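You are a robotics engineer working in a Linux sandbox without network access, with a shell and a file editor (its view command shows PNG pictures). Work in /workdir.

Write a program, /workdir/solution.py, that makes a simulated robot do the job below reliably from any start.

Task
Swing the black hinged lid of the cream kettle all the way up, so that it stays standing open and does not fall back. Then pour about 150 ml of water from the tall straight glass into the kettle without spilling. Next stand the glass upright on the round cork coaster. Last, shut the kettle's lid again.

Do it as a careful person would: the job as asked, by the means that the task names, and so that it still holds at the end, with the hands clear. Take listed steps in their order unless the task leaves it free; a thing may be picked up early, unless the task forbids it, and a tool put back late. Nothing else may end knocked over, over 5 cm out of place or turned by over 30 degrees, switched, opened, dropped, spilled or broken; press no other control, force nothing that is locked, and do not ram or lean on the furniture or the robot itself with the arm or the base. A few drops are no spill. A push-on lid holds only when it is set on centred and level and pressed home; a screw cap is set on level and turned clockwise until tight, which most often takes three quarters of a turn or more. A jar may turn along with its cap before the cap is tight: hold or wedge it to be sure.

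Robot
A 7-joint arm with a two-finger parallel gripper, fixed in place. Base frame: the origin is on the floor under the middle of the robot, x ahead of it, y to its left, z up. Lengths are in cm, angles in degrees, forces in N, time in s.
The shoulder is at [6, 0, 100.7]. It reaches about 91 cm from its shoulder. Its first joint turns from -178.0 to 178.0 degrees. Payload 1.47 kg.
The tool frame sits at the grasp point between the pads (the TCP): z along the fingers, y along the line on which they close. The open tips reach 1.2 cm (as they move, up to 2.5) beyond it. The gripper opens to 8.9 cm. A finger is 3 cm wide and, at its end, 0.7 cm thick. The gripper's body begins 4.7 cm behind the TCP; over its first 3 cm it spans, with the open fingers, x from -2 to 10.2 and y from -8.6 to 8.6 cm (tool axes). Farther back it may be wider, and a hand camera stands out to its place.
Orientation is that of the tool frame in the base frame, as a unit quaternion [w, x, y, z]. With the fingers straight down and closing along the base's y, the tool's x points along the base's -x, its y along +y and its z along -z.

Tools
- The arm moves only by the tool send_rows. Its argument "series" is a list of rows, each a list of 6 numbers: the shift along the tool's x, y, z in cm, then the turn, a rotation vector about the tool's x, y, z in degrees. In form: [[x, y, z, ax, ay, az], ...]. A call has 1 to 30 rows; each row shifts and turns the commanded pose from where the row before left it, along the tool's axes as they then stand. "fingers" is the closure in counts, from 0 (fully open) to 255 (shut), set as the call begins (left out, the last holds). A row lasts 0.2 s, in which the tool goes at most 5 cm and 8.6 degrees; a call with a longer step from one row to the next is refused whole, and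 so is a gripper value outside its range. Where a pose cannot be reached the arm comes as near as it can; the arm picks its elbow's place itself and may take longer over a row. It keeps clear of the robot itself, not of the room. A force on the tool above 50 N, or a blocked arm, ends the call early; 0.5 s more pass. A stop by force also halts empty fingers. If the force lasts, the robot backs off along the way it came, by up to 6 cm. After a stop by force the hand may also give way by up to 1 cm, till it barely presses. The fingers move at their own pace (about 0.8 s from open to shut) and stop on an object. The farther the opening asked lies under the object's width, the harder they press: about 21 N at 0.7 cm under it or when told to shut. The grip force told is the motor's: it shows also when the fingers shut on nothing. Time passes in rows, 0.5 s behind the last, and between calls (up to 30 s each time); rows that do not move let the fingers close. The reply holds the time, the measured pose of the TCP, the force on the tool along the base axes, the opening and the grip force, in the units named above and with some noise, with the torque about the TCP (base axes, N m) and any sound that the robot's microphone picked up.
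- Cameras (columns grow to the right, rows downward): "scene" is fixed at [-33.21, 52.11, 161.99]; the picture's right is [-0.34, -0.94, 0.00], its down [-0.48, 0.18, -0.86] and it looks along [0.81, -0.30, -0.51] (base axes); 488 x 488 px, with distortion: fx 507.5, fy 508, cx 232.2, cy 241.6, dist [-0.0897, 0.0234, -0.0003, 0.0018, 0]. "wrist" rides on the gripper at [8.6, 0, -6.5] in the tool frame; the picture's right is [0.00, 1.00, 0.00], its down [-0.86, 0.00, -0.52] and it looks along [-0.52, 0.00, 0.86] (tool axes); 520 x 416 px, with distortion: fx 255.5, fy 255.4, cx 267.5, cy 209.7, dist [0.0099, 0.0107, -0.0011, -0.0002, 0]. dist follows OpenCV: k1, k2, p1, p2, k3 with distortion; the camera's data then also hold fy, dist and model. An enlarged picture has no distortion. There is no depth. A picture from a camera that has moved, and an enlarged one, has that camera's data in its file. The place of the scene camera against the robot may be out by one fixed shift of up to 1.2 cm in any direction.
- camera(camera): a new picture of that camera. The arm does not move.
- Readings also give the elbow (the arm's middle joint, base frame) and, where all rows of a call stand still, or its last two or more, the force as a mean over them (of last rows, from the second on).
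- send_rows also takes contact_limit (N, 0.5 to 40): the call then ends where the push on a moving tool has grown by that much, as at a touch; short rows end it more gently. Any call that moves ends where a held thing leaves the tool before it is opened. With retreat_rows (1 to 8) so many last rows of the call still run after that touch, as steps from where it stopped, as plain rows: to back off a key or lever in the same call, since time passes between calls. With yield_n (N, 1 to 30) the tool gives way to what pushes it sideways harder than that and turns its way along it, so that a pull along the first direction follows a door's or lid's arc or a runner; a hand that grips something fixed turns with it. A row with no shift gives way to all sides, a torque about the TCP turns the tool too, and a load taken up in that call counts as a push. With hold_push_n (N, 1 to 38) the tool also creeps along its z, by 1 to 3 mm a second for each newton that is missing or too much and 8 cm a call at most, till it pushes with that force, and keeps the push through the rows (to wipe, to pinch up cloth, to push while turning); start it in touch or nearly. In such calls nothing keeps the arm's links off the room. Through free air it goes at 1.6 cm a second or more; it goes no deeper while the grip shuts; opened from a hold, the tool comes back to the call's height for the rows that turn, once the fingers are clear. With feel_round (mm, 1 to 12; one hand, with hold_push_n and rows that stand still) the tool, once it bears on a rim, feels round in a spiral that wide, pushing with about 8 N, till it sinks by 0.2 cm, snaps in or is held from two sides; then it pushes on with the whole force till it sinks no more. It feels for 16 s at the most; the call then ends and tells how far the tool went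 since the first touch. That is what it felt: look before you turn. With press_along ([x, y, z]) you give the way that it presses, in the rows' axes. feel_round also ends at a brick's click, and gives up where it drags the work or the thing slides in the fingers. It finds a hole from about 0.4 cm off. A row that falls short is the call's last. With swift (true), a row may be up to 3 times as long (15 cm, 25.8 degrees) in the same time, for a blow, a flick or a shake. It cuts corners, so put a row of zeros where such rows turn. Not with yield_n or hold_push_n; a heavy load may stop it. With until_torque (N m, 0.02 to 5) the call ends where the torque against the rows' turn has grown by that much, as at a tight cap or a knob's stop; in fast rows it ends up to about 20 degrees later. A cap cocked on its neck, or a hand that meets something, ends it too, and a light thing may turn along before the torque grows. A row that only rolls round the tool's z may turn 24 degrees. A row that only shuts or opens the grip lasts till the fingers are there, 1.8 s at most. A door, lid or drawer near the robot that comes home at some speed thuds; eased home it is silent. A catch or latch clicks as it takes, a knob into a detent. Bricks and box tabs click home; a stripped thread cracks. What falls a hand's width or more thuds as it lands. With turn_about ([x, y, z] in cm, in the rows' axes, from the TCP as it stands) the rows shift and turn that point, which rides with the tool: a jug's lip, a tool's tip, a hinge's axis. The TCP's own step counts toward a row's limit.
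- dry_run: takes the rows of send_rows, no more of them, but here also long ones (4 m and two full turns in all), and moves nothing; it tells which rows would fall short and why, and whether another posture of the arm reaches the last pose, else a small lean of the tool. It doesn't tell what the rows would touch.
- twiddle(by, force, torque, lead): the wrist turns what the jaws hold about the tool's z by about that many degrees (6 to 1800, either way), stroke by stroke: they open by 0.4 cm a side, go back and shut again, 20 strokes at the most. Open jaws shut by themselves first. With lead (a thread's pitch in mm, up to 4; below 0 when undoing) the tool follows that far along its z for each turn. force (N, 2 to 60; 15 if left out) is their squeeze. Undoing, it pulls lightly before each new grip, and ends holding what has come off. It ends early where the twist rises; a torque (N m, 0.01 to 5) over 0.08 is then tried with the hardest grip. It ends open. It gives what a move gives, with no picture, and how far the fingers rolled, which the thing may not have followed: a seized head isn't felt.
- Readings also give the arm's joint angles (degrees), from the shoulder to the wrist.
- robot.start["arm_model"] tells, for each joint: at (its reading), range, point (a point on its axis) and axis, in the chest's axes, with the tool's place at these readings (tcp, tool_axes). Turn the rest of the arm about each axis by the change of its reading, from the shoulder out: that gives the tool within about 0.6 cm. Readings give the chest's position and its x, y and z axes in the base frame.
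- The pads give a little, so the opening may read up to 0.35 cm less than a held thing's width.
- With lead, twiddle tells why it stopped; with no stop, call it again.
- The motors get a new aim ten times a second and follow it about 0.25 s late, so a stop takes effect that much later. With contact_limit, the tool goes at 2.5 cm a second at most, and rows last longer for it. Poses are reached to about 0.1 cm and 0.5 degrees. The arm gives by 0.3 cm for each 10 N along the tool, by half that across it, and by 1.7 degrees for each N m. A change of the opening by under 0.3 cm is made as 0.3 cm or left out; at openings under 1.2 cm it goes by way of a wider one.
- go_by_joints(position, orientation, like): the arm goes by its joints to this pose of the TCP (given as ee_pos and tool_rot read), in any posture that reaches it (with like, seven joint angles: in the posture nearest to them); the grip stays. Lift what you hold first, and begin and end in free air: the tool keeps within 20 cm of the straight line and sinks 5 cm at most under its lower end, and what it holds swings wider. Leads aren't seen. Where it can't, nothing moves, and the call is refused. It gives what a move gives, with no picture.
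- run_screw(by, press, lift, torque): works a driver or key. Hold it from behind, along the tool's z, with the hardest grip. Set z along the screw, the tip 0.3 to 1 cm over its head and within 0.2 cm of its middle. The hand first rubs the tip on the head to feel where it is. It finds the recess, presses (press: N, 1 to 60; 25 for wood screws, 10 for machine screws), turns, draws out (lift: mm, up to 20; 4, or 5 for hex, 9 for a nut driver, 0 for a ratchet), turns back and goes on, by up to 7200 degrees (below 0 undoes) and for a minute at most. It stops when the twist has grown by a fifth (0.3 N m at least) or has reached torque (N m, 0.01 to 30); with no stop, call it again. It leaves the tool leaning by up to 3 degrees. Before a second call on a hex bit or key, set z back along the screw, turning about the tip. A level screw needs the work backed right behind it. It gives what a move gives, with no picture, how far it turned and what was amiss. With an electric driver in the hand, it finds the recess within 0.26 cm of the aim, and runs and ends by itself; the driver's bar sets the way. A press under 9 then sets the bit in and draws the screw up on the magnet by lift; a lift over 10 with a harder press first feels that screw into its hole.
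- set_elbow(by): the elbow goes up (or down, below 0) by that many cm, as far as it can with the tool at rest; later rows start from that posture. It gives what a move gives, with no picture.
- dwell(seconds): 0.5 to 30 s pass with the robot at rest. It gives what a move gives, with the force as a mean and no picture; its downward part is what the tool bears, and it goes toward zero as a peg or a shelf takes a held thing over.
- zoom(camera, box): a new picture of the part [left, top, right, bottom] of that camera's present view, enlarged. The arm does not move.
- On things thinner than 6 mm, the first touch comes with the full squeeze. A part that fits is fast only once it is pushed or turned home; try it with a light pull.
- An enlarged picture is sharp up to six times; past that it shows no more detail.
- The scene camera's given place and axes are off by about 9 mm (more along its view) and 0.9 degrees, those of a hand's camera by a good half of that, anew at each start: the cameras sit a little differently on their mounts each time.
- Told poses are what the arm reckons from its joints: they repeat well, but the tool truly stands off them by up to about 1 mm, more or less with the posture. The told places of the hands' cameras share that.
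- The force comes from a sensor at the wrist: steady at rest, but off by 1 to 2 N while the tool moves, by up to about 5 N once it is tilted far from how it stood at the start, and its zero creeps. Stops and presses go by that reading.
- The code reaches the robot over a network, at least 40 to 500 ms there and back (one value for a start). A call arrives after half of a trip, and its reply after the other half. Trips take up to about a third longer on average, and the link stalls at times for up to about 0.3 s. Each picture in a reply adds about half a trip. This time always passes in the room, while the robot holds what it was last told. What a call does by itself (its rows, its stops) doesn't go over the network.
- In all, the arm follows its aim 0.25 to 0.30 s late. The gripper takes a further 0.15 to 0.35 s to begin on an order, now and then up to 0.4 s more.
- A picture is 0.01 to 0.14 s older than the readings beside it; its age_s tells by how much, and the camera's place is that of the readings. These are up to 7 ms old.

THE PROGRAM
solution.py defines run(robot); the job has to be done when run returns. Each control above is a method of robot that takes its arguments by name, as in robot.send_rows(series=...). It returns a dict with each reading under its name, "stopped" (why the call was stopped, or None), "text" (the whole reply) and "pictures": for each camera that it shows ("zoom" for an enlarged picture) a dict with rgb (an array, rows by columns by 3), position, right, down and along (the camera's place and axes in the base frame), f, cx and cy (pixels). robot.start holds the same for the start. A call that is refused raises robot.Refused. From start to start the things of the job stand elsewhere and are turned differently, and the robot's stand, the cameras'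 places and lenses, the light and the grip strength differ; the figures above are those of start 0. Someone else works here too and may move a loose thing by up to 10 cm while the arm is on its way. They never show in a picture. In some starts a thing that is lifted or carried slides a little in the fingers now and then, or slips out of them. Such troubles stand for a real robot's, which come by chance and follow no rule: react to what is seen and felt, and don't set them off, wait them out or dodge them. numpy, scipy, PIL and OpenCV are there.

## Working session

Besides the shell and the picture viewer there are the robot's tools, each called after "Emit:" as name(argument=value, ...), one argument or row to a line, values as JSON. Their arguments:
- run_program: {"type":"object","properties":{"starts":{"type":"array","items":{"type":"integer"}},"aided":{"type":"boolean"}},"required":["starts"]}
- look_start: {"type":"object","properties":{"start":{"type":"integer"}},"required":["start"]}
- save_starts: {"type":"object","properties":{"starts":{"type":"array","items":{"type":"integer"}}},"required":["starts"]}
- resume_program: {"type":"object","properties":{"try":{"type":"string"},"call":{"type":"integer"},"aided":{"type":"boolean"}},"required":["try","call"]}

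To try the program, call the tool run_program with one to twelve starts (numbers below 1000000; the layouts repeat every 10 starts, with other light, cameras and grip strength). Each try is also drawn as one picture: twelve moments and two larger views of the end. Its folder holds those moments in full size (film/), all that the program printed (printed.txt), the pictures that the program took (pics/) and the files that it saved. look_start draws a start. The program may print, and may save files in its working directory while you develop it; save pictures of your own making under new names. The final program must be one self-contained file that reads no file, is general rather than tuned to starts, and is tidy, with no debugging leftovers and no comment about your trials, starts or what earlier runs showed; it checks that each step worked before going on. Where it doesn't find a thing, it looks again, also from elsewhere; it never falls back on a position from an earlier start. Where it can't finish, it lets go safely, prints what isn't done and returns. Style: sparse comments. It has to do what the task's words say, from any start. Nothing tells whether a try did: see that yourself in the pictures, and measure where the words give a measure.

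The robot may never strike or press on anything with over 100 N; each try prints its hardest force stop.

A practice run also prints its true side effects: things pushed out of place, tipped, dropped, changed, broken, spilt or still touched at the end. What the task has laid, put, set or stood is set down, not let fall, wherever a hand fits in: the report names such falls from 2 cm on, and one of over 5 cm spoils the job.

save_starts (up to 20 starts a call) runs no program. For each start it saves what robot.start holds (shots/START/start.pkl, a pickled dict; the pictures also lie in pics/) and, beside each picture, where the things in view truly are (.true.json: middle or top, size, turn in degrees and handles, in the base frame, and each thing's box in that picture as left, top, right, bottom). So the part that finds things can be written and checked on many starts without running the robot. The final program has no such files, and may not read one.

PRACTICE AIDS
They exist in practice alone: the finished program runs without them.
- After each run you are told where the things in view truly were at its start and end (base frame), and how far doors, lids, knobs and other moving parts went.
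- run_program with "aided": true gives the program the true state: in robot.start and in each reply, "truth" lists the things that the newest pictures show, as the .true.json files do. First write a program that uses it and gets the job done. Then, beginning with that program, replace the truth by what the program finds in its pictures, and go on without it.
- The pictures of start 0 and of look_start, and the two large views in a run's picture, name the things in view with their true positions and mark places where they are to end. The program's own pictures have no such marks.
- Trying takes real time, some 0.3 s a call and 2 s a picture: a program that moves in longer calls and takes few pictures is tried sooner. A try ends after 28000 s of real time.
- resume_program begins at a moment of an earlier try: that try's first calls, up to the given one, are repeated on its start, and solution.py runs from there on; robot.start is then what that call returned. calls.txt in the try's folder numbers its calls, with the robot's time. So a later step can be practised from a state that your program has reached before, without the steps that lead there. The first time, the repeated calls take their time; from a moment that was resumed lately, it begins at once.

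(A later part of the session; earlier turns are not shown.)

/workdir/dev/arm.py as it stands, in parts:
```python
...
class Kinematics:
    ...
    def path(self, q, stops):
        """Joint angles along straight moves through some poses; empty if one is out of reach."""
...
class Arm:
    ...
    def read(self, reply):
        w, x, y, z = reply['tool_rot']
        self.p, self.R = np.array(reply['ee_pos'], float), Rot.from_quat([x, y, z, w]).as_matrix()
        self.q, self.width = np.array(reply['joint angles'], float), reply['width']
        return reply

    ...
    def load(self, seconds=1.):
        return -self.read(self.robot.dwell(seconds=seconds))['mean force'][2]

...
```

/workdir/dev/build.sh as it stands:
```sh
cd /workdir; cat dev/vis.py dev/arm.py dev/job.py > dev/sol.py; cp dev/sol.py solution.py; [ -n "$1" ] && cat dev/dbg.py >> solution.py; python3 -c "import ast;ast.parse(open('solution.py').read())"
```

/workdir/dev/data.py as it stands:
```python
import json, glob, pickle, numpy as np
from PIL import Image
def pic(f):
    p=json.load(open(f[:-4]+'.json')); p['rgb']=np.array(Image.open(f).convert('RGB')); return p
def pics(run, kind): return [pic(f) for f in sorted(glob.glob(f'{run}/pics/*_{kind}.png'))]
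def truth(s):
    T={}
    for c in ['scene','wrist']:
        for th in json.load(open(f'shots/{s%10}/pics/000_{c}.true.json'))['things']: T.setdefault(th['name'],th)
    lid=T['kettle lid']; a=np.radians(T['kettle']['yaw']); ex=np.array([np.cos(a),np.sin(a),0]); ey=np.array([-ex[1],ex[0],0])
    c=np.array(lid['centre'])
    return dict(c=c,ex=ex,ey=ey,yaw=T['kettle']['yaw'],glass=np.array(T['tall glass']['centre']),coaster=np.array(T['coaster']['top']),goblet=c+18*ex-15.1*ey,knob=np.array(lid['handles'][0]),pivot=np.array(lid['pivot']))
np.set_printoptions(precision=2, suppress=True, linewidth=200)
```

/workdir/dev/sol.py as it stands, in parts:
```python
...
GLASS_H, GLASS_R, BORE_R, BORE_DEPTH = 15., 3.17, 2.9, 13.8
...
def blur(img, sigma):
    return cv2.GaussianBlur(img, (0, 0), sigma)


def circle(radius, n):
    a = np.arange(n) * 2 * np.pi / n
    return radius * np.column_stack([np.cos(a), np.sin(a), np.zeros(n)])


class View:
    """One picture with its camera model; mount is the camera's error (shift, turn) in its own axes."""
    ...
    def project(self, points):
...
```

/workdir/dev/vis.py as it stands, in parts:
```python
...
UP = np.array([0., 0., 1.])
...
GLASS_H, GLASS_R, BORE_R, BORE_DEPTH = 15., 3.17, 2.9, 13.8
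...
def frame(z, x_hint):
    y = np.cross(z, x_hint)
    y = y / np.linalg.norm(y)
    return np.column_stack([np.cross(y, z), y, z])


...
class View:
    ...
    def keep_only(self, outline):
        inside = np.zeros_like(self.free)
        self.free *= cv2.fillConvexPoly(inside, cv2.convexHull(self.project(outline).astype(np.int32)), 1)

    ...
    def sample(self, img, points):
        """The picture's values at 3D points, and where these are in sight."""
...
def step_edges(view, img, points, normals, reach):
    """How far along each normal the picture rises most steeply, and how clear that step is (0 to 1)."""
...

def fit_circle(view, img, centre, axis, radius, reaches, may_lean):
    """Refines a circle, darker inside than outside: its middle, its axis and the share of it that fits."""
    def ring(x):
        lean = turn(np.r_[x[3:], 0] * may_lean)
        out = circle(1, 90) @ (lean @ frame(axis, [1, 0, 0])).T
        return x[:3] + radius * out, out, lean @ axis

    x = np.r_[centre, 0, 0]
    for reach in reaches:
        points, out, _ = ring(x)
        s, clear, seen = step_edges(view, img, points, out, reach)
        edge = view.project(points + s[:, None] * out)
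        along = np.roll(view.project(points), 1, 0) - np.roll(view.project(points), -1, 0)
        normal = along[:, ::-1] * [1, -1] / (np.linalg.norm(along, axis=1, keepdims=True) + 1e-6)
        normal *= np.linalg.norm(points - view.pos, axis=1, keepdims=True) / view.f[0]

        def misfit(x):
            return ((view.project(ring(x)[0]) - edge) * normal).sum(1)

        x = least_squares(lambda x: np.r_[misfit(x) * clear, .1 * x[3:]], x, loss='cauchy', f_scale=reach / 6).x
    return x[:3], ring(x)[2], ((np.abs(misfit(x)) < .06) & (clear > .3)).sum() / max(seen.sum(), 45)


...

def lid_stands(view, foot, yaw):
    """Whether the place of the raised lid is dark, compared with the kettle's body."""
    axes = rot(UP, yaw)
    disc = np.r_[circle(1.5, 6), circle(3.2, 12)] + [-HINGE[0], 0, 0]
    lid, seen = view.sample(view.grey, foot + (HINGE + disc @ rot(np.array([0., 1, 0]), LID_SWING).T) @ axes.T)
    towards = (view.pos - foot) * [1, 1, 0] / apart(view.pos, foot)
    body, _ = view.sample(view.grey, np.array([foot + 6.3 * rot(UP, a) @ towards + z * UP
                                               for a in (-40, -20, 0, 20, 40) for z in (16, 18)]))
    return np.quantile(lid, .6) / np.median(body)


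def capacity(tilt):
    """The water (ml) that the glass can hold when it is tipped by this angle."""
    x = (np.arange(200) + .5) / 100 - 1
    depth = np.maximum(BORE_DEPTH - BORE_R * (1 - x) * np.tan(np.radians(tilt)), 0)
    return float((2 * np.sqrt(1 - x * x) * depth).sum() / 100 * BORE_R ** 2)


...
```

Emit:
run_program(
  starts=[1,2,3,4,5,6,7,8,9],
)

```text
start 1: the program ran to its end; ended at 278 s after 119 calls; force stops 0; side effects: none; picture: runs/010_start1/film.png
truly, at the start (base frame, cm): kettle lid middle [54.0, 51.8, 112.5], turned to -0.0 degrees (shut 0.0, open 82.0); tall glass middle [35.1, 38.9, 98.5], turned -60.0 degrees; kettle middle [56.0, 49.8, 102.4], turned -45.0 degrees; coaster top [25.8, 27.8, 91.6], turned -50.0 degrees
truly, at the end (base frame, cm): kettle lid middle [53.9, 52.0, 112.5], turned to -0.0 degrees (shut 0.0, open 82.0); tall glass middle [25.5, 28.1, 99.1], turned -48.0 degrees; kettle middle [55.9, 50.0, 102.4], turned -44.0 degrees; coaster top [25.8, 27.8, 91.6], turned -50.0 degrees; kettle switch middle [50.9, 41.4, 94.8], turned to 0.0 degrees (shut 0.0, open 14.0); used goblet middle [56.1, 28.5, 99.5], turned -135.0 degrees; kettle base middle [53.7, 52.1, 92.1], turned -45.0 degrees; coaster middle [25.8, 27.8, 91.3], turned -50.0 degrees; kettle base plug middle [59.2, 73.4, 110.0], turned -45.0 degrees; sponge middle [44.4, 19.0, 92.6]; kettle base cord middle [58.3, 69.1, 95.6]
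truly, parts that move: kettle lid turns from 0 (shut) to 82 (open) degrees: -0 at the start, -0 to 82 on the way, -0 at the end; kettle switch turns from 0 (shut) to 14 (open) degrees: 0 at the start, 0 to 0 on the way, 0 at the end; top sink unit drawer slides from 0 (shut) to 475 (open) mm: 0 at the start, 0 to 0 on the way, 0 at the end
226.47 75.56 104.87 77.94 88.91 78.94 67.38

start 2: the program ran to its end; ended at 284 s after 139 calls; force stops 0; side effects: none; picture: runs/010_start2/film.png
truly, at the start (base frame, cm): kettle lid middle [69.9, -6.6, 112.5], turned to -0.0 degrees (shut 0.0, open 82.0); tall glass middle [48.3, 4.3, 98.5], turned -55.0 degrees; kettle middle [69.8, -9.4, 102.4], turned -90.0 degrees; coaster top [40.1, -9.8, 91.6], turned -70.0 degrees
truly, at the end (base frame, cm): kettle lid middle [69.7, -6.6, 112.5], turned to -0.0 degrees (shut 0.0, open 82.0); tall glass middle [40.1, -9.4, 99.1], turned -67.0 degrees; kettle middle [69.7, -9.4, 102.4], turned -90.0 degrees; coaster top [40.1, -9.8, 91.6], turned -70.0 degrees; kettle switch middle [60.1, -11.9, 94.8], turned to 0.0 degrees (shut 0.0, open 14.0); used goblet middle [54.8, -24.5, 99.5], turned 180.0 degrees; coaster middle [40.1, -9.8, 91.3], turned -70.0 degrees; kettle base middle [69.8, -6.3, 92.1], turned -90.0 degrees; kettle base plug middle [88.8, 5.0, 110.0], turned -90.0 degrees; sponge middle [39.8, -23.0, 92.6]; kettle base cord middle [85.0, 2.5, 95.6]
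truly, parts that move: kettle lid turns from 0 (shut) to 82 (open) degrees: -0 at the start, -0 to 82 on the way, -0 at the end; kettle switch turns from 0 (shut) to 14 (open) degrees: 0 at the start, 0 to 0 on the way, 0 at the end
200.84 78.30 75.08 80.40 62.11 81.83 52.78

start 3: the program ran to its end; ended at 234 s after 106 calls; force stops 0; side effects: none; picture: runs/010_start3/film.png
truly, at the start (base frame, cm): kettle lid middle [54.0, 44.8, 112.5], turned to -0.0 degrees (shut 0.0, open 82.0); tall glass middle [43.9, 29.9, 98.5], turned -151.0 degrees; kettle middle [56.0, 42.8, 102.4], turned -45.0 degrees; coaster top [22.0, 23.8, 91.6], turned -22.0 degrees
truly, at the end (base frame, cm): kettle lid middle [54.0, 44.7, 112.5], turned to -0.0 degrees (shut 0.0, open 82.0); tall glass middle [21.6, 23.8, 99.1], turned -122.0 degrees; kettle middle [55.9, 42.7, 102.4], turned -45.0 degrees; coaster top [22.0, 23.8, 91.6], turned -22.0 degrees; kettle switch middle [50.9, 34.2, 94.8], turned to 0.0 degrees (shut 0.0, open 14.0); used goblet middle [56.1, 21.4, 99.5], turned -135.0 degrees; kettle base middle [53.7, 45.0, 92.1], turned -45.0 degrees; coaster middle [22.0, 23.8, 91.3], turned -22.0 degrees; kettle base plug middle [59.2, 66.3, 110.0], turned -45.0 degrees; sponge middle [44.4, 11.9, 92.6]; kettle base cord middle [58.3, 62.0, 95.6]
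truly, parts that move: kettle lid turns from 0 (shut) to 82 (open) degrees: -0 at the start, -0 to 81.9 on the way, -0 at the end; kettle switch turns from 0 (shut) to 14 (open) degrees: 0 at the start, 0 to 0 on the way, 0 at the end; top sink unit drawer slides from 0 (shut) to 475 (open) mm: 0 at the start, 0 to 0 on the way, 0 at the end
208.80 77.43 78.36 79.52 64.98

start 4: the program ran to its end; ended at 54 s after 34 calls; force stops 0; side effects: none; picture: runs/010_start4/film.png
truly, at the start (base frame, cm): kettle lid middle [6.5, 64.9, 112.5], turned to -0.0 degrees (shut 0.0, open 82.0); tall glass middle [-1.1, 42.6, 98.5], turned 94.0 degrees; kettle middle [9.3, 64.8, 102.4], turned 0.0 degrees; coaster top [9.8, 44.7, 91.6], turned 84.0 degrees; sponge middle [23.0, 34.8, 92.6]; used goblet middle [24.5, 49.8, 99.5], turned -90.0 degrees
truly, at the end (base frame, cm): kettle lid middle [11.5, 64.9, 118.2], turned to 82.0 degrees (shut 0.0, open 82.0); tall glass middle [-1.1, 42.6, 98.5], turned 94.0 degrees; kettle middle [9.3, 64.8, 102.4], turned 0.0 degrees; coaster top [9.8, 44.7, 91.6], turned 84.0 degrees; kettle switch middle [11.7, 55.2, 94.8], turned to 0.0 degrees (shut 0.0, open 14.0); used goblet middle [24.5, 49.8, 99.5], turned -90.0 degrees; coaster middle [9.8, 44.7, 91.3], turned 84.0 degrees; kettle base middle [6.2, 64.8, 92.1], turned 0.0 degrees; kettle base plug middle [-5.0, 83.8, 110.0], turned 0.0 degrees; sponge middle [23.0, 34.8, 92.6]; kettle base cord middle [-2.6, 80.1, 95.6]
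truly, parts that move: kettle lid turns from 0 (shut) to 82 (open) degrees: -0 at the start, -0 to 82 on the way, 82 at the end; kettle switch turns from 0 (shut) to 14 (open) degrees: 0 at the start, 0 to 0 on the way, 0 at the end
Not done: the glass is out of reach

start 5: the program ran to its end; ended at 220 s after 105 calls; force stops 0; side effects: none; picture: runs/010_start5/film.png
truly, at the start (base frame, cm): kettle lid middle [54.0, 44.8, 112.5], turned to -0.0 degrees (shut 0.0, open 82.0); tall glass middle [33.7, 34.7, 98.5], turned -44.0 degrees; kettle middle [56.0, 42.8, 102.4], turned -45.0 degrees; coaster top [38.5, 24.3, 91.6], turned 36.0 degrees; sponge middle [44.4, 11.9, 92.6]; used goblet middle [56.1, 21.4, 99.5], turned -135.0 degrees
truly, at the end (base frame, cm): kettle lid middle [53.9, 44.8, 112.5], turned to -0.0 degrees (shut 0.0, open 82.0); tall glass middle [38.7, 24.5, 99.1], turned -59.0 degrees; kettle middle [55.9, 42.8, 102.4], turned -44.0 degrees; kettle switch middle [50.9, 34.2, 94.8], turned to 0.0 degrees (shut 0.0, open 14.0); used goblet middle [56.1, 21.4, 99.5], turned -135.0 degrees; coaster middle [38.5, 24.3, 91.3], turned 36.0 degrees; kettle base middle [53.7, 45.0, 92.1], turned -45.0 degrees; kettle base plug middle [59.2, 66.3, 110.0], turned -45.0 degrees; kettle base cord middle [58.3, 62.0, 95.6]; top sink unit drawer middle [45.6, 28.8, 77.9], slid to 0.0 (shut 0.0, open 47.5)
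truly, parts that move: kettle lid turns from 0 (shut) to 82 (open) degrees: -0 at the start, -0 to 82 on the way, -0 at the end; kettle switch turns from 0 (shut) to 14 (open) degrees: 0 at the start, 0 to 0 on the way, 0 at the end; top sink unit drawer slides from 0 (shut) to 475 (open) mm: 0 at the start, 0 to 0 on the way, 0 at the end; second sink unit drawer slides from 0 (shut) to 475 (open) mm: 0 at the start, 0 to 0 on the way, 0 at the end; tap spout turns from 0 (shut) to 60 (open) degrees: 0 at the start, 0 to 0 on the way, 0 at the end
203.87 77.97 92.04 81.82 50.77

start 6: the program ran to its end; ended at 355 s after 146 calls; force stops 0; side effects: none; picture: runs/010_start6/film.png
truly, at the start (base frame, cm): kettle lid middle [54.0, 51.8, 112.5], turned to -0.0 degrees (shut 0.0, open 82.0); tall glass middle [31.3, 50.6, 98.5], turned 134.0 degrees; kettle middle [56.0, 49.8, 102.4], turned -45.0 degrees; coaster top [35.1, 37.0, 91.6], turned 82.0 degrees
truly, at the end (base frame, cm): kettle lid middle [53.9, 51.9, 112.5], turned to -0.0 degrees (shut 0.0, open 82.0); tall glass middle [35.2, 37.0, 99.1], turned 133.0 degrees; kettle middle [55.9, 49.9, 102.4], turned -45.0 degrees; kettle switch middle [50.8, 41.3, 94.8], turned to 0.0 degrees (shut 0.0, open 14.0); coaster middle [35.1, 37.0, 91.3], turned 82.0 degrees; used goblet middle [56.1, 28.5, 99.5], turned -135.0 degrees; kettle base middle [53.7, 52.1, 92.1], turned -45.0 degrees; kettle base plug middle [59.2, 73.4, 110.0], turned -45.0 degrees; sponge middle [44.4, 19.0, 92.6]; kettle base cord middle [58.3, 69.1, 95.6]
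truly, parts that move: kettle lid turns from 0 (shut) to 82 (open) degrees: -0 at the start, -0 to 82 on the way, -0 at the end; kettle switch turns from 0 (shut) to 14 (open) degrees: 0 at the start, 0 to 0 on the way, 0 at the end; tap spout turns from 0 (shut) to 60 (open) degrees: 0 at the start, 0 to 0 on the way, 0 at the end
54.33 88.20 -2.62 88.53 -3.63 90.03 15.47 91.53 -1.28 91.76 -4.62

start 7: the program ran to its end; ended at 319 s after 145 calls; force stops 0; side effects: none; picture: runs/010_start7/film.png
truly, at the start (base frame, cm): kettle lid middle [57.6, 41.2, 112.5], turned to -0.0 degrees (shut 0.0, open 82.0); tall glass middle [30.9, 36.6, 98.5], turned 67.0 degrees; kettle middle [59.5, 39.2, 102.4], turned -45.0 degrees; coaster top [45.9, 24.0, 91.6], turned 126.0 degrees
truly, at the end (base frame, cm): kettle lid middle [57.5, 41.1, 112.5], turned to -0.0 degrees (shut 0.0, open 82.0); tall glass middle [45.8, 24.3, 99.1], turned 44.0 degrees; kettle middle [59.4, 39.1, 102.4], turned -45.0 degrees; coaster top [45.9, 24.0, 91.6], turned 126.0 degrees; kettle switch middle [54.4, 30.6, 94.8], turned to 0.0 degrees (shut 0.0, open 14.0); coaster middle [45.9, 24.0, 91.3], turned 126.0 degrees; used goblet middle [59.6, 17.9, 99.5], turned -135.0 degrees; kettle base middle [57.3, 41.4, 92.1], turned -45.0 degrees; kettle base plug middle [62.8, 62.8, 110.0], turned -45.0 degrees; sponge middle [47.9, 8.4, 92.6]; kettle base cord middle [61.8, 58.4, 95.6]; top sink unit drawer middle [49.2, 25.3, 77.9], slid to 0.0 (shut 0.0, open 47.5)
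truly, parts that move: kettle lid turns from 0 (shut) to 82 (open) degrees: -0 at the start, -0 to 82 on the way, -0 at the end; kettle switch turns from 0 (shut) to 14 (open) degrees: 0 at the start, 0 to 0 on the way, 0 at the end; top sink unit drawer slides from 0 (shut) to 475 (open) mm: 0 at the start, 0 to 0 on the way, 0 at the end; second sink unit drawer slides from 0 (shut) to 475 (open) mm: 0 at the start, 0 to 0 on the way, 0 at the end
0.73 88.20 7.38 89.70 3.12 90.01 9.40 91.51 -1.06 91.41 0.67

start 8: the program ran to its end; ended at 386 s after 145 calls; force stops 0; side effects: none; picture: runs/010_start8/film.png
truly, at the start (base frame, cm): kettle lid middle [57.6, 48.3, 112.5], turned to -0.0 degrees (shut 0.0, open 82.0); tall glass middle [25.5, 26.3, 98.5], turned -58.0 degrees; kettle middle [59.5, 46.3, 102.4], turned -45.0 degrees; coaster top [37.9, 34.1, 91.6], turned 109.0 degrees
truly, at the end (base frame, cm): kettle lid middle [57.4, 48.3, 112.5], turned to -0.0 degrees (shut 0.0, open 82.0); tall glass middle [37.6, 34.2, 99.1], turned -94.0 degrees; kettle middle [59.4, 46.3, 102.4], turned -44.0 degrees; kettle switch middle [54.3, 37.8, 94.8], turned to 0.0 degrees (shut 0.0, open 14.0); coaster middle [37.9, 34.1, 91.3], turned 109.0 degrees; used goblet middle [59.6, 25.0, 99.5], turned -135.0 degrees; kettle base middle [57.2, 48.5, 92.1], turned -45.0 degrees; kettle base plug middle [62.8, 69.9, 110.0], turned -45.0 degrees; sponge middle [47.9, 15.4, 92.6]; kettle base cord middle [61.8, 65.5, 95.6]; top sink unit drawer middle [49.2, 32.3, 77.9], slid to 0.0 (shut 0.0, open 47.5)
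truly, parts that move: kettle lid turns from 0 (shut) to 82 (open) degrees: -0 at the start, -0 to 82 on the way, -0 at the end; kettle switch turns from 0 (shut) to 14 (open) degrees: 0 at the start, 0 to 0 on the way, 0 at the end; top sink unit drawer slides from 0 (shut) to 475 (open) mm: 0 at the start, 0 to 0 on the way, 0 at the end; second sink unit drawer slides from 0 (shut) to 475 (open) mm: 0 at the start, 0 to 0 on the way, 0 at the end; tap spout turns from 0 (shut) to 60 (open) degrees: 0 at the start, 0 to 0 on the way, 0 at the end
105.09 88.20 -0.50 88.21 2.77 89.71 1.96 91.21 12.40 92.71 28.94

start 9: the program ran to its end; ended at 207 s after 104 calls; force stops 0; side effects: none; picture: runs/010_start9/film.png
truly, at the start (base frame, cm): kettle lid middle [57.6, 41.2, 112.5], turned to -0.0 degrees (shut 0.0, open 82.0); tall glass middle [28.6, 17.3, 98.5], turned -151.0 degrees; kettle middle [59.5, 39.2, 102.4], turned -45.0 degrees; coaster top [51.0, 24.5, 91.6], turned 39.0 degrees; sponge middle [47.9, 8.4, 92.6]
truly, at the end (base frame, cm): kettle lid middle [57.4, 41.3, 112.5], turned to -0.0 degrees (shut 0.0, open 82.0); tall glass middle [51.0, 24.8, 99.1], turned 152.0 degrees; kettle middle [59.4, 39.3, 102.4], turned -44.0 degrees; kettle switch middle [54.4, 30.7, 94.8], turned to 0.0 degrees (shut 0.0, open 14.0); used goblet middle [59.6, 17.9, 99.5], turned -135.0 degrees; coaster middle [51.0, 24.6, 91.3], turned 39.0 degrees; kettle base middle [57.3, 41.4, 92.1], turned -45.0 degrees; kettle base plug middle [62.8, 62.8, 110.0], turned -45.0 degrees; kettle base cord middle [61.8, 58.5, 95.6]; top sink unit drawer middle [49.2, 25.3, 77.9], slid to 0.0 (shut 0.0, open 47.5)
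truly, parts that move: kettle lid turns from 0 (shut) to 82 (open) degrees: -0 at the start, -0 to 81.8 on the way, -0 at the end; kettle switch turns from 0 (shut) to 14 (open) degrees: 0 at the start, 0 to 0 on the way, 0 at the end; top sink unit drawer slides from 0 (shut) to 475 (open) mm: 0 at the start, 0 to 0 on the way, 0 at the end; second sink unit drawer slides from 0 (shut) to 475 (open) mm: 0 at the start, 0 to 0 on the way, 0 at the end; tap spout turns from 0 (shut) to 60 (open) degrees: 0 at the start, 0 to 0 on the way, 0 at the end
222.60 75.97 113.34 79.61 70.75
```

```bash
cd /workdir
cat >> dev/data.py <<'E'
def shots(run, by=None):
    meta=pickle.load(open(f'{run}/pics.pkl','rb')); fs=[f for f in sorted(glob.glob(f'{run}/pics/*.png')) if '000_' not in f and 'scene' not in f]
    assert len(fs)==len(meta),(run,len(fs),len(meta))
    return [dict(m,file=f) for m,f in zip(meta,fs) if by is None or m['by']==by]
def runs(*ns): return [r for n in ns for r in sorted(glob.glob(f'runs/{n:03d}_start*'),key=lambda r:int(r.split('start')[1]))]
def view(m):
    import sol
    return sol.View(pic(m['file']),m['mount'],m['width'])
def sheet(ims,cols,out='/tmp/m.png'):
    ims=list(ims)+[np.zeros_like(ims[0])]*(-len(ims)%cols)
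    Image.fromarray(np.vstack([np.hstack(ims[i:i+cols]) for i in range(0,len(ims),cols)]).astype(np.uint8)).save(out)
E
cat > dev/t15.py <<'E'
import sys; sys.path.insert(0,'dev')
from data import *; import cv2
ims=[]
for r in runs(10):
    S=[m for m in shots(r,'measure') if m['box']]
    for m in S[:2]:
        im=cv2.resize(pic(m['file'])['rgb'],(390,334),interpolation=cv2.INTER_AREA); cv2.putText(im,r[9:]+m['file'][-13:-9],(5,20),0,.6,(0,0,255),2); ims.append(im)
sheet(ims,4)
E
python3 dev/t15.py; grep -h -E "load|find_water" runs/010_start[678]/log.txt | tr '\n' ' '; grep -h heard runs/010_start*/log.txt | cut -c60-220
```

```text
[load] -0.31 [load] 4.58 [load] 4.55 [find_water] [ -0.16   0.12 -11.74] 0.00 [load] 2.49 [find_water] [ -0.03   0.18 -13.9 ] 0.67 [load] 2.43 [find_water] [ -0.08   0.19 -13.94] 0.64 [load] 2.66 [find_water] [ -0.26  -0.1  -13.21] 0.00 [load] 2.64 [find_water] [ -0.16   0.04 -13.85] 0.07 [load] 2.50 [find_water] [ -0.09   0.15 -13.97] 0.04 [load] 0.05 [load] 5.43 [load] 5.05 [find_water] [  0.63   0.7  -13.74] 0.00 [load] 2.92 [find_water] [  0.03   0.12 -13.52] 0.78 [load] 3.33 [find_water] [  0.03  -0.08 -13.68] 0.13 [load] 3.17 [find_water] [ -0.04  -0.04 -13.44] 0.02 [load] 2.56 [find_water] [  0.05   0.02 -13.84] 0.00 [load] 2.24 [find_water] [  0.03   0.03 -13.77] 0.00 [load] 0.18 [load] 5.22 [load] 5.19 [find_water] [-0.54 -0.69 -9.78] 0.00 [load] 3.22 [find_water] [  0.01   0.12 -13.82] 0.58 [load] 3.15 [find_water] [ -0.06   0.16 -13.69] 0.58 [load] 2.98 [find_water] [ -0.13  -0.05 -13.73] 0.07 [load] 3.02 [find_water] [ -0.12  -0.19 -13.33] 0.09 [load] 3.01 [find_water] [ -0.29  -0.3  -12.7 ] 0.07 0.1  0.07 0.19] 275.90 [5.4, 1.8, 4.0]  [('heard', 'click')]
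0.04 0.04 0.08] 225.40 [2.9, 2.8, 1.2]  [('heard', 'click')]
0.12 0.01 0.04] 346.60 [3.7, 1.9, -0.6]  [('heard', 'click')]
0.09 0.05 0.04] 310.80 [2.6, 2.9, 1.6]  [('heard', 'click')]
 0.17  0.04 -0.04] 375.70 [4.2, 2.3, -1.2]  [('heard', 'click')]
```

View /tmp/m.png

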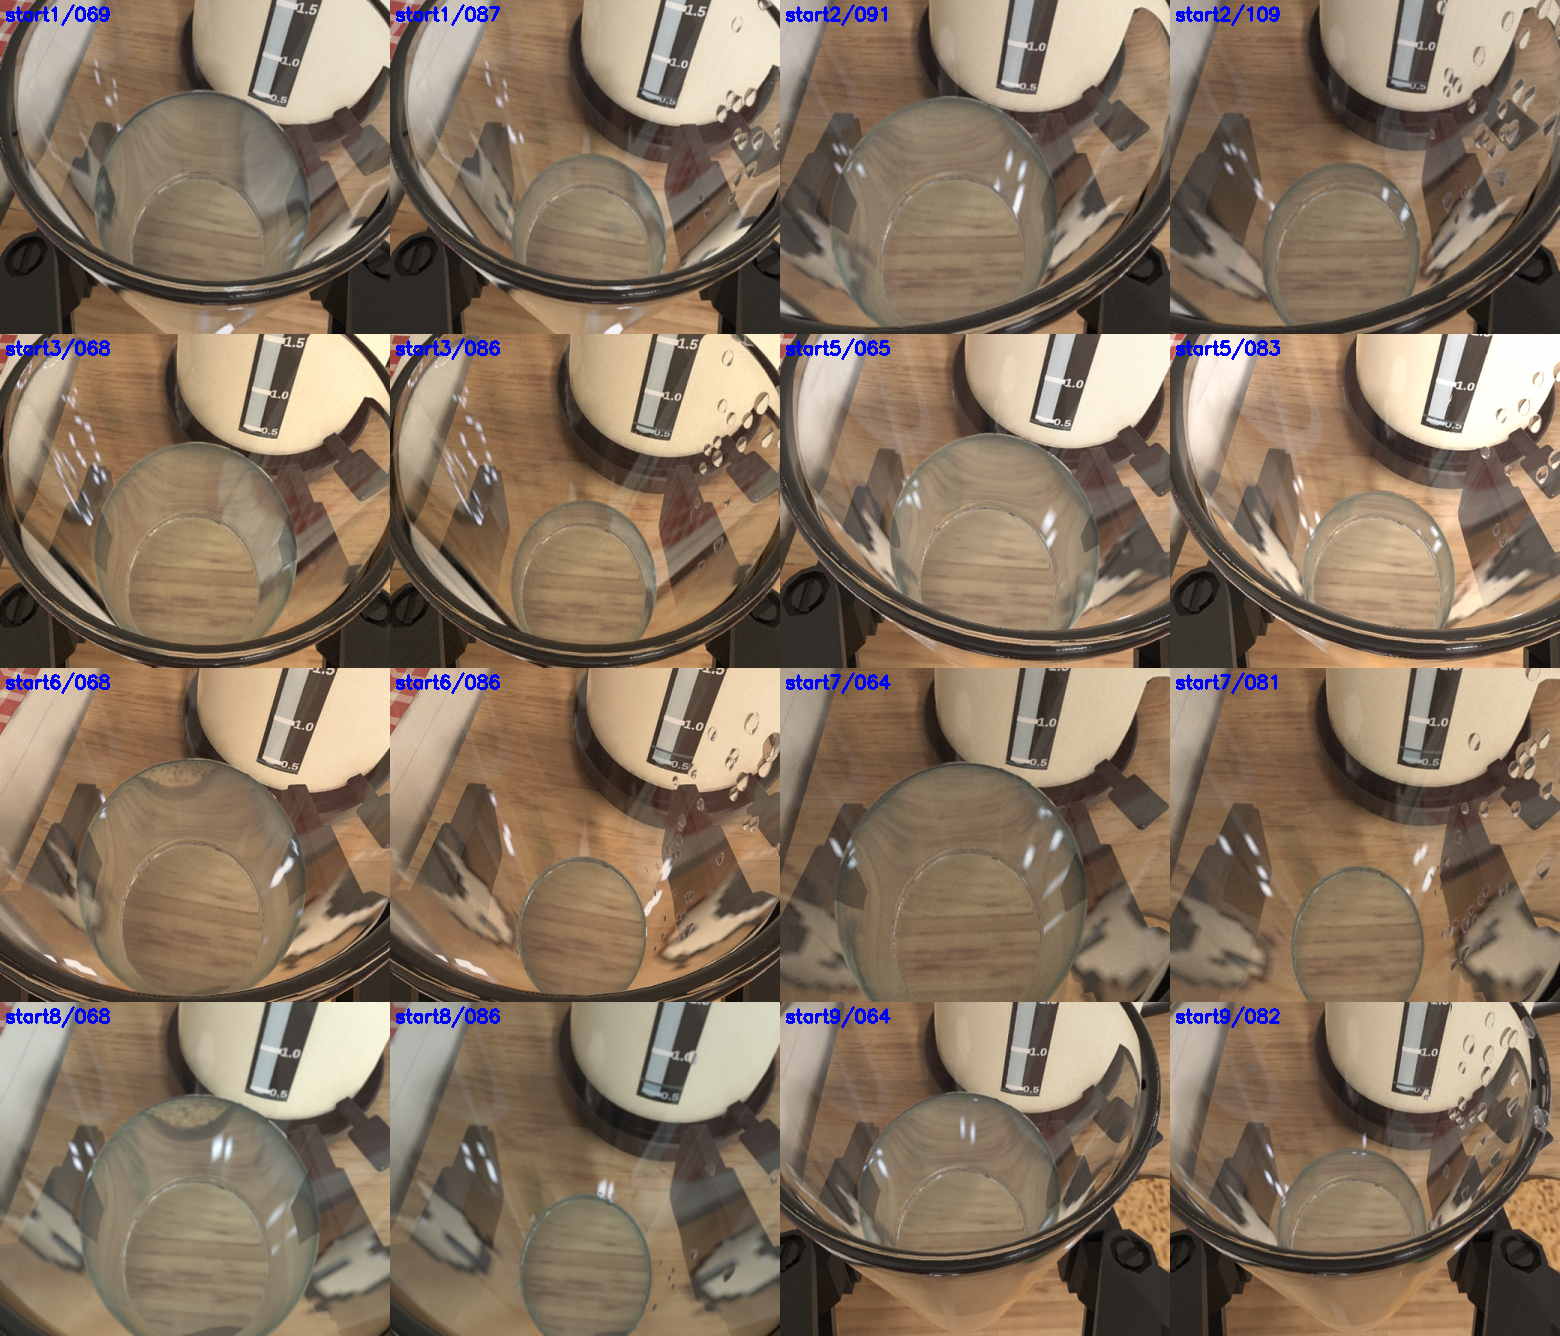

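```bash
cd /workdir; cat > dev/t16.py <<'E'
import sys; sys.path.insert(0,'dev')
from data import *; from sol import *
ims=[];ims2=[]
for r in runs(9,10):
    S=shots(r,'measure')
    if not S: continue
    m=S[0]; v=view(m); im=pic(m['file'])['rgb'].copy(); rim=m['p']+m['R']@m['held'][0]
    for u in v.project(rim+circle(GLASS_R,48)): cv2.circle(im,tuple(int(round(a)) for a in u),1,(255,0,0),-1)
    cv2.putText(im,r[9:]+' '+str(m['mount'][:3].round(1)),(5,20),0,.6,(0,0,255),2); ims.append(im)
    z=np.log(blur(pic(S[1]['file'])['rgb'].astype(np.float32),1.5)+10); f=z[...,0]-z[...,1]
    ims2.append(cv2.resize(np.repeat(np.clip((f+.05)*700,0,255)[...,None],3,2),(260,223),interpolation=cv2.INTER_AREA))
sheet(ims,3); a=np.array(Image.open('/tmp/m.png')); sheet(ims2,6); b=np.array(Image.open('/tmp/m.png')); Image.fromarray(np.vstack([a,b])).save('/tmp/m.png')
E
python3 dev/t16.py
```

```text
(no output)
```

View /tmp/m.png

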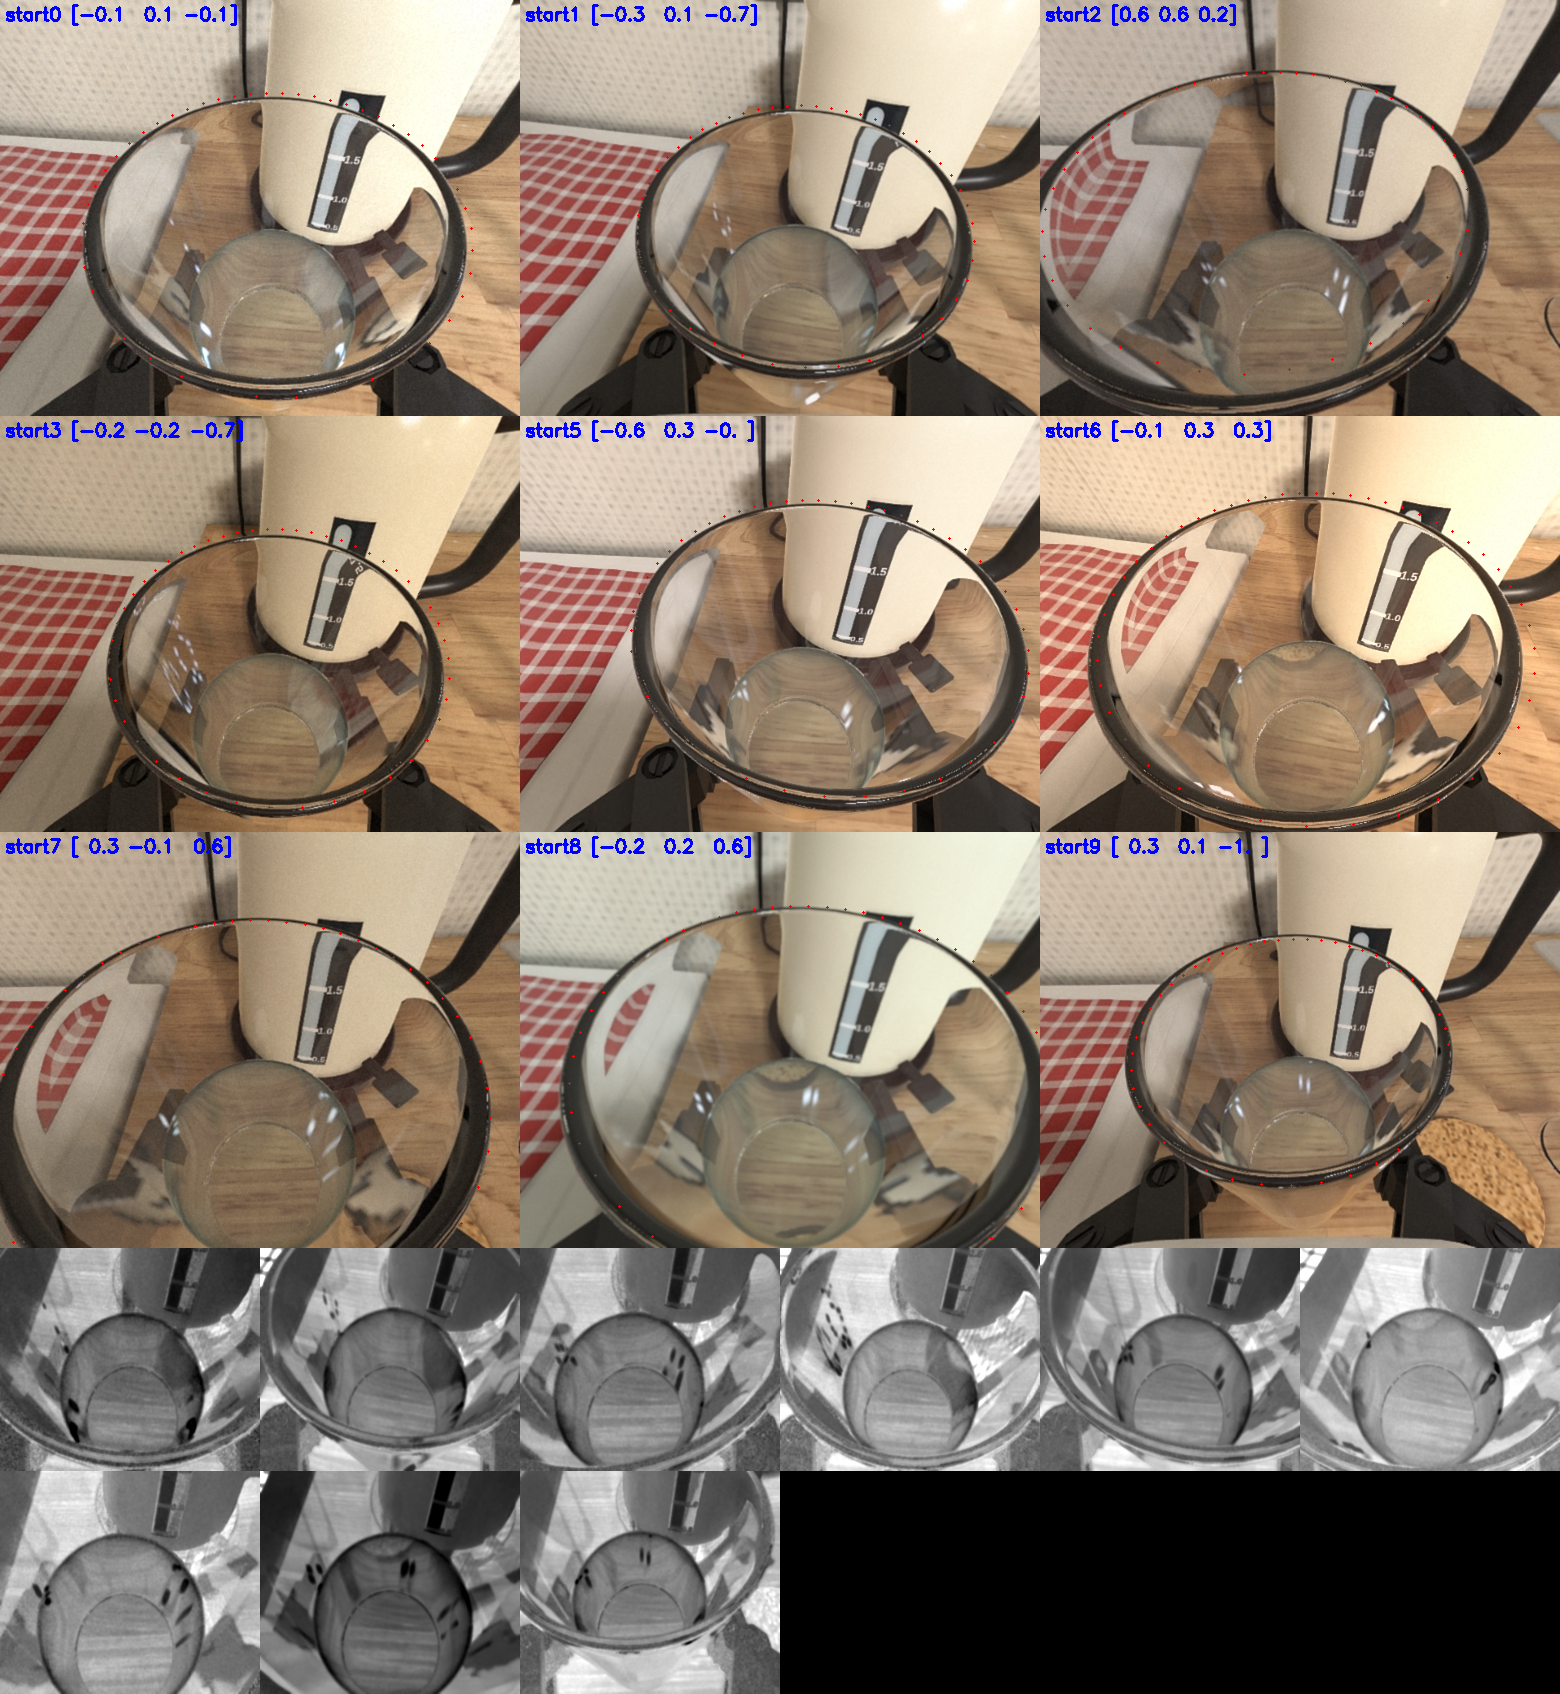

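```bash
cd /workdir; python3 - <<'E'
s=open('dev/vis.py').read()
a=s.index("def fit_circle("); b=s.index("def lid_stands(")
s=s[:a]+'''def best_circle(view, img, middles, ring, offsets, rate):
    """Of many middles for a circle, the one at which the picture rates best across its edge."""
    scores = []
    for layer in middles:
        samples = [view.sample(img, layer[:, None] + ring * (1 + d / np.linalg.norm(ring[0]))) for d in offsets]
        scores.append((rate(*[values for values, _ in samples]) * samples[-1][1]).sum(1))
    return middles.reshape(-1, 3)[np.argmax(scores)]


def fit_circle(view, img, middle, ring, reaches):
    """Refines the middle of a circle that is darker inside than outside; also gives the share of it that fits."""
    out = ring / np.linalg.norm(ring[0])
    for reach in reaches:
        points = middle + ring
        s, clear, seen = step_edges(view, img, points, out, reach)
        edge, uv = view.project(points + s[:, None] * out), view.project(points)
        along = np.roll(uv, 1, 0) - np.roll(uv, -1, 0)
        normal = along[:, ::-1] * [1, -1] / (np.linalg.norm(along, axis=1, keepdims=True) + 1e-6)
        normal *= ((points - view.pos) @ view.axes[:, 2:]) / view.f[0]

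        def misfit(middle):
            return ((view.project(middle + ring) - edge) * normal).sum(1)

        middle = least_squares(lambda x: misfit(x) * clear, middle, loss='cauchy', f_scale=reach / 6).x
    return middle, ((np.abs(misfit(middle)) < .05) & (clear > .2)).sum() / max(seen.sum(), 45)


def offsets_along(view, ahead, aside, step):
    """A level patch of shifts along and across the camera's view."""
    right = view.axes[:, 0]
    return np.array([a * np.cross(UP, right) + b * right for a in np.arange(-ahead, ahead + .01, step)
                     for b in np.arange(-aside, aside + .01, step)])


def find_held_rim(view, near, axis):
    """The middle of the rim of a glass between the fingers, and the quality of the fit."""
    light, ring = np.log(blur(view.grey, 1) + 10), circle(1, 90) @ frame(axis, [1, 0, 0]).T
    middles = near + np.arange(-4, 1.3, .12)[:, None, None] * axis + offsets_along(view, 1.8, .48, .12)
    middle = best_circle(view, light, middles, (GLASS_R - .08) * ring[::2], (-.35, 0, .25),
                         lambda inner, band, outer: np.clip(np.minimum(inner, outer) - band, -.1, .4))
    return fit_circle(view, view.grey, middle, GLASS_R * ring, (.25, .15, .12))


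def find_water(view, rim, axis):
    """The middle of the water's surface, seen through the mouth as a disc with a greenish edge."""
    log = np.log(blur(view.rgb, 1.5) + 10)
    red = log[..., 0] - log[..., 1]
    view.keep_only(rim + circle(BORE_R - .1, 40) @ frame(axis, [1, 0, 0]).T)
    middles = rim - np.arange(1, BORE_DEPTH + .3, .15)[:, None, None] * axis + offsets_along(view, 1.5, .5, .1)
    middle = best_circle(view, red, middles, circle(BORE_R, 45), (-.4, -.08, .12),
                         lambda inner, edge, outer: np.clip(outer - edge, -.05, .07) + np.clip(inner - edge, -.02, .03))
    return fit_circle(view, 100 + 300 * (red - np.median(red)), middle, circle(BORE_R, 90), (.2, .12, .12))


'''+s[b:]
open('dev/vis.py','w').write(s)
E
sh dev/build.sh dbg; cat > dev/t17.py <<'E'
import sys,time,re; sys.path.insert(0,'dev')
from data import *; from sol import *
for r in runs(*map(int,sys.argv[1:])):
    S=shots(r,'measure'); L=open(r+'/log.txt').read().split('\n')
    tilts=[None]+[float(l.split()[2]) for l in L if l.startswith('[pour_once')]; W=[float(l.split()[1]) for l in L if l.startswith('[load')]
    for k in range(min(3,len(S)//2)):
        m=S[2*k]; t=time.time(); near=m['p']+m['R']@m['held'][0]; ax=m['R']@m['held'][1]
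        rim,q=find_held_rim(view(m),near,ax); z=S[2*k+1]; z['width']=None
        w,qw=find_water(view(z),rim,ax); m['width']=None; w2,q2=find_water(view(m),rim,ax)
        V=lambda w:np.pi*BORE_R**2*(BORE_DEPTH-np.linalg.norm(rim-w))
        A=frame(UP,m['R'][:,2]); 
        print(r[5:],(rim-near)@A,f'{q:.2f}',(w-rim)@A,f'{qw:.2f} {q2:.2f} V {V(w):.0f} {V(w2):.0f}', f'cap {capacity(tilts[k]):.0f}' if k else '      ',f'W {W[2+k]-W[0]:.2f}',round(time.time()-t,1))
E
python3 dev/t17.py 9 10
```

```text
009_start0 [ 0.02  0.07 -0.08] 0.33 [-0.12 -0.07 -5.61] 0.68 0.59 V 216 210        W 4.87 0.6
009_start0 [ 0.06  0.05 -0.06] 0.27 [ -0.03  -0.05 -10.37] 0.98 1.00 V 91 92 cap 83 W 3.62 0.6
009_start0 [ 0.04  0.03 -0.05] 0.33 [ -0.01  -0.06 -11.53] 0.98 0.96 V 60 61 cap 60 W 3.23 0.6
010_start1 [-0.05  0.03 -0.05] 0.33 [-0.09  0.01 -5.14] 0.77 0.73 V 229 227        W 5.03 0.6
010_start1 [-0.07  0.   -0.03] 0.32 [ 0.04  0.   -9.7 ] 0.91 0.87 V 108 107 cap 103 W 3.91 0.6
010_start1 [-0.08 -0.05 -0.01] 0.35 [  0.03   0.01 -10.42] 0.93 0.89 V 89 85 cap 82 W 4.03 0.6
010_start2 [-0.31  0.01  0.2 ] 0.43 [-0.09 -0.1  -6.04] 0.69 0.71 V 205 204        W 7.52 0.6
010_start2 [-0.34 -0.02  0.18] 0.35 [  0.05  -0.06 -10.73] 0.92 0.88 V 81 78 cap 78 W 6.44 0.6
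010_start2 [-0.35 -0.03  0.22] 0.39 [  0.04  -0.01 -11.59] 0.94 0.88 V 58 58 cap 57 W 6.16 0.6
010_start3 [-0.07  0.06 -0.1 ] 0.40 [-0.04  0.02 -5.74] 0.80 0.73 V 213 212        W 4.99 0.6
010_start3 [-0.1   0.05 -0.11] 0.46 [  0.08   0.04 -10.44] 0.98 0.94 V 89 88 cap 81 W 3.37 0.6
010_start3 [-0.06  0.05 -0.14] 0.46 [  0.08   0.07 -11.15] 0.98 0.92 V 70 72 cap 66 W 3.04 0.6
010_start5 [-0.02 -0.01 -0.07] 0.39 [-0.02  0.01 -6.18] 0.79 0.75 V 201 201        W 4.70 0.6
010_start5 [ 0.02 -0.05 -0.06] 0.37 [  0.     0.04 -10.41] 0.89 0.83 V 90 89 cap 78 W 3.94 0.6
010_start5 [-0.08 -0.04 -0.05] 0.38 [  0.15  -0.05 -12.02] 0.92 0.92 V 47 49 cap 45 W 3.64 0.6
010_start6 [-0.29  0.18  0.05] 0.28 [ 0.2  -0.05 -5.71] 0.75 0.67 V 214 214        W 4.86 0.6
010_start6 [-0.14  0.18  0.03] 0.24 [  0.18  -0.04 -13.78] 0.92 0.90 V 1 3 cap 4 W 2.80 0.6
010_start6 [-0.39  0.15  0.12] 0.27 [  0.44   0.02 -13.91] 0.85 0.79 V -3 -3 cap 3 W 2.74 0.6
010_start7 [ 0.09 -0.01  0.02] 0.34 [-0.07 -0.04 -5.16] 0.61 0.60 V 228 228        W 5.00 0.6
010_start7 [0.02 0.02 0.09] 0.29 [  0.1    0.04 -13.66] 0.97 0.96 V 4 4 cap 5 W 2.87 0.6
010_start7 [0.03 0.02 0.04] 0.31 [ -0.02  -0.09 -13.92] 0.20 0.14 V -3 4 cap 439415 W 3.28 0.6
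010_start8 [0.01 0.09 0.01] 0.27 [-0.11  0.01 -5.63] 0.62 0.58 V 216 215        W 5.01 0.6
010_start8 [-0.12  0.03  0.07] 0.33 [  0.18   0.03 -13.79] 0.96 0.95 V 0 1 cap 5 W 3.04 0.6
010_start8 [0.   0.06 0.06] 0.29 [  0.07   0.08 -13.78] 0.94 0.89 V 0 2 cap 5 W 2.97 0.6
010_start9 [-0.    0.01  0.18] 0.34 [-0.    0.05 -5.68] 0.78 0.88 V 215 215        W 5.07 0.6
010_start9 [-0.03  0.02  0.18] 0.35 [ 0.04  0.06 -9.81] 0.87 0.82 V 106 106 cap 100 W 4.19 0.6
010_start9 [0.03 0.06 0.15] 0.37 [  0.01   0.06 -11.23] 0.78 0.76 V 68 67 cap 63 W 3.68 0.6
```

```bash
cd /workdir; awk '/lid_stands\] 0/{f=1} f' runs/010_start2/log.txt | head -42 | cut -c1-170; echo; tail -12 runs/010_start4/log.txt | cut -c1-150; grep -h -E "lid_stands" runs/010_*/log.txt | cut -d' ' -f2 | tr '\n' ' '
```

```text
[lid_stands] 0.98
[by_joints] [ -6. -16.  -0. 107.   4.  44.  -5.] [ 3. -0. -3.  0. -1. -0.  1.] 40.70 
[follow] True 3 [ -2.  -5.  -3. 101.   3.  40.  -5.] err [-0.   -0.02 -0.03] 42.50 [0.2, 1.1, 0.1]  
PIC 11 swing_lid
[fit_kettle] 1 [69.79 -6.34 90.84] 269.27 0.67
[follow] True 2 [ -2.  -3.  -3. 104.   6.  34.  -8.] err [-0.02  0.04 -0.02] 43.70 [0.0, 0.8, 0.3]  
[follow] True 7 [ -2.   0.  -3. 105.   6.  30.  -8.] err [ 0.   -0.03  0.03] 45.90 [0.1, 1.0, 0.4]  
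[grip] 0.00 2.37
[follow] True 30 [-26.  17. -10.  89.  90.  79. -21.] err [0.07 0.06 0.12] 55.20 [1.6, 3.9, 3.3]  
[grip] 3.70 3.64
[follow] True 5 [-30.  16. -12.  91.  89.  85. -22.] err [-0.06 -0.01 -0.03] 58.90 [0.3, 1.5, 1.5]  
[follow] True 4 [-32.   6. -14.  96.  86.  89. -17.] err [ 0.04 -0.05  0.05] 60.30 [0.2, 1.7, 1.3]  
[by_joints] [ -0. -35.   0. 147.  -0.  -2.   0.]  63.80 
PIC 12 lid_is_up
[fit_kettle] 1 [69.51 -6.35 90.84] 271.24 0.74
[lid_stands] 0.28
[by_joints] [ -54.  -23.   24.  115. -134.  -67.  113.]  68.50 
[reaches] True .
PIC 13 take_glass
[find_rings] 1 0.88 [ 48.27   4.2  105.74]
[follow] True 7 [-40. -18.  -7. 169. -86. -62.  32.] err [-0.06 -0.   -0.08] 70.90 [0.1, 1.6, 1.5]  
PIC 14 take_glass
[find_rings] 1 0.36 [ 48.98   4.67 105.74]
[follow] False 15 [-28.  -4.   5. 164. -56. -58.  18.] err [-0.33 -0.23  0.16] 76.00 [0.2, 1.6, 0.8] stopped in row 15: the force on the tool changed by as much as was as
[grip] 8.89 8.88
[follow] True 10 [-38. -19.  -8. 169. -85. -61.  32.] err [-0.02  0.02  0.04] 80.30 [0.5, 1.3, 1.2]  
[follow] True 7 [ -48.  -22.   20.  115. -137.  -65.  115.] err [-0.04 -0.07 -0.06] 82.40 [0.5, 0.9, 0.7]  
[by_joints] [ -52.  -21.   24.  114. -135.  -65.  114.]  83.40 
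[reaches] True .
PIC 15 take_glass
[find_rings] 1 0.97 [ 48.57   4.34 105.74]
[follow] True 7 [-38. -18.  -8. 168. -85. -62.  32.] err [-0.03  0.02 -0.01] 85.80 [0.3, 1.5, 1.0]  
PIC 16 take_glass
[find_rings] 1 0.40 [ 49.12   4.73 105.74]
[follow] False 15 [-26.  -3.   4. 163. -57. -58.  18.] err [-0.15 -0.08  0.05] 91.00 [0.2, 1.4, 1.1] stopped in row 15: the force on the tool changed by as much as was as
[grip] 8.89 8.88
[follow] True 10 [-37. -17.  -9. 168. -85. -61.  31.] err [-0.1   0.   -0.06] 95.40 [0.4, 1.3, 1.2]  
[follow] True 7 [ -46.  -21.   19.  114. -137.  -64.  116.] err [ 0.05 -0.05  0.05] 97.50 [0.5, 0.8, 0.8]  
[by_joints] [ -52.  -21.   24.  114. -136.  -65.  115.]  98.50 
[reaches] True .
PIC 17 take_glass
[find_rings] 1 0.91 [ 48.79   4.4  105.74]

[grip] 3.70 3.67
[follow] True 6 [ 62.  10.  -6.  97.  89.  77. -22.] err [ 0.01 -0.01  0.01] 47.20 [0.1, 0.4, 0.3]  
[follow] True 4 [ 60.  -0.  -7. 103.  86.  81. -17.] err [ 0.03 -0.02 -0.05] 49.20 [-0.1, 0.4, 0.3]  
[by_joints] [ 97. -32.  -0. 145.   0.  -2.  -0.]  52.50 
PIC 10 lid_is_up
[fit_kettle] 1 [ 6.2  64.27 91.11] 3.07 0.35
[fit_kettle] 1 [ 6.2  64.26 91.11] 3.05 0.33
[by_joints] [ 97. -33.  -0. 139.   0.   5.  -0.]  53.80 
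PIC 11 lid_is_up
[fit_kettle] 1 [ 6.14 64.35 91.11] 14.63 0.29
[fit_kettle] 1 [ 5.87 64.96 91.11] 258.27 0.51
[lid_stands] 0.18
1.01 0.29 0.33 1.00 0.98 0.28 0.28 0.98 1.00 0.28 0.30 0.99 0.98 0.18 1.00 0.28 0.31 0.99 1.02 0.30 0.34 1.02 0.97 0.27 0.28 0.98 1.00 0.28 0.29 1.00 0.98 0.28 0.30 0.96 
```

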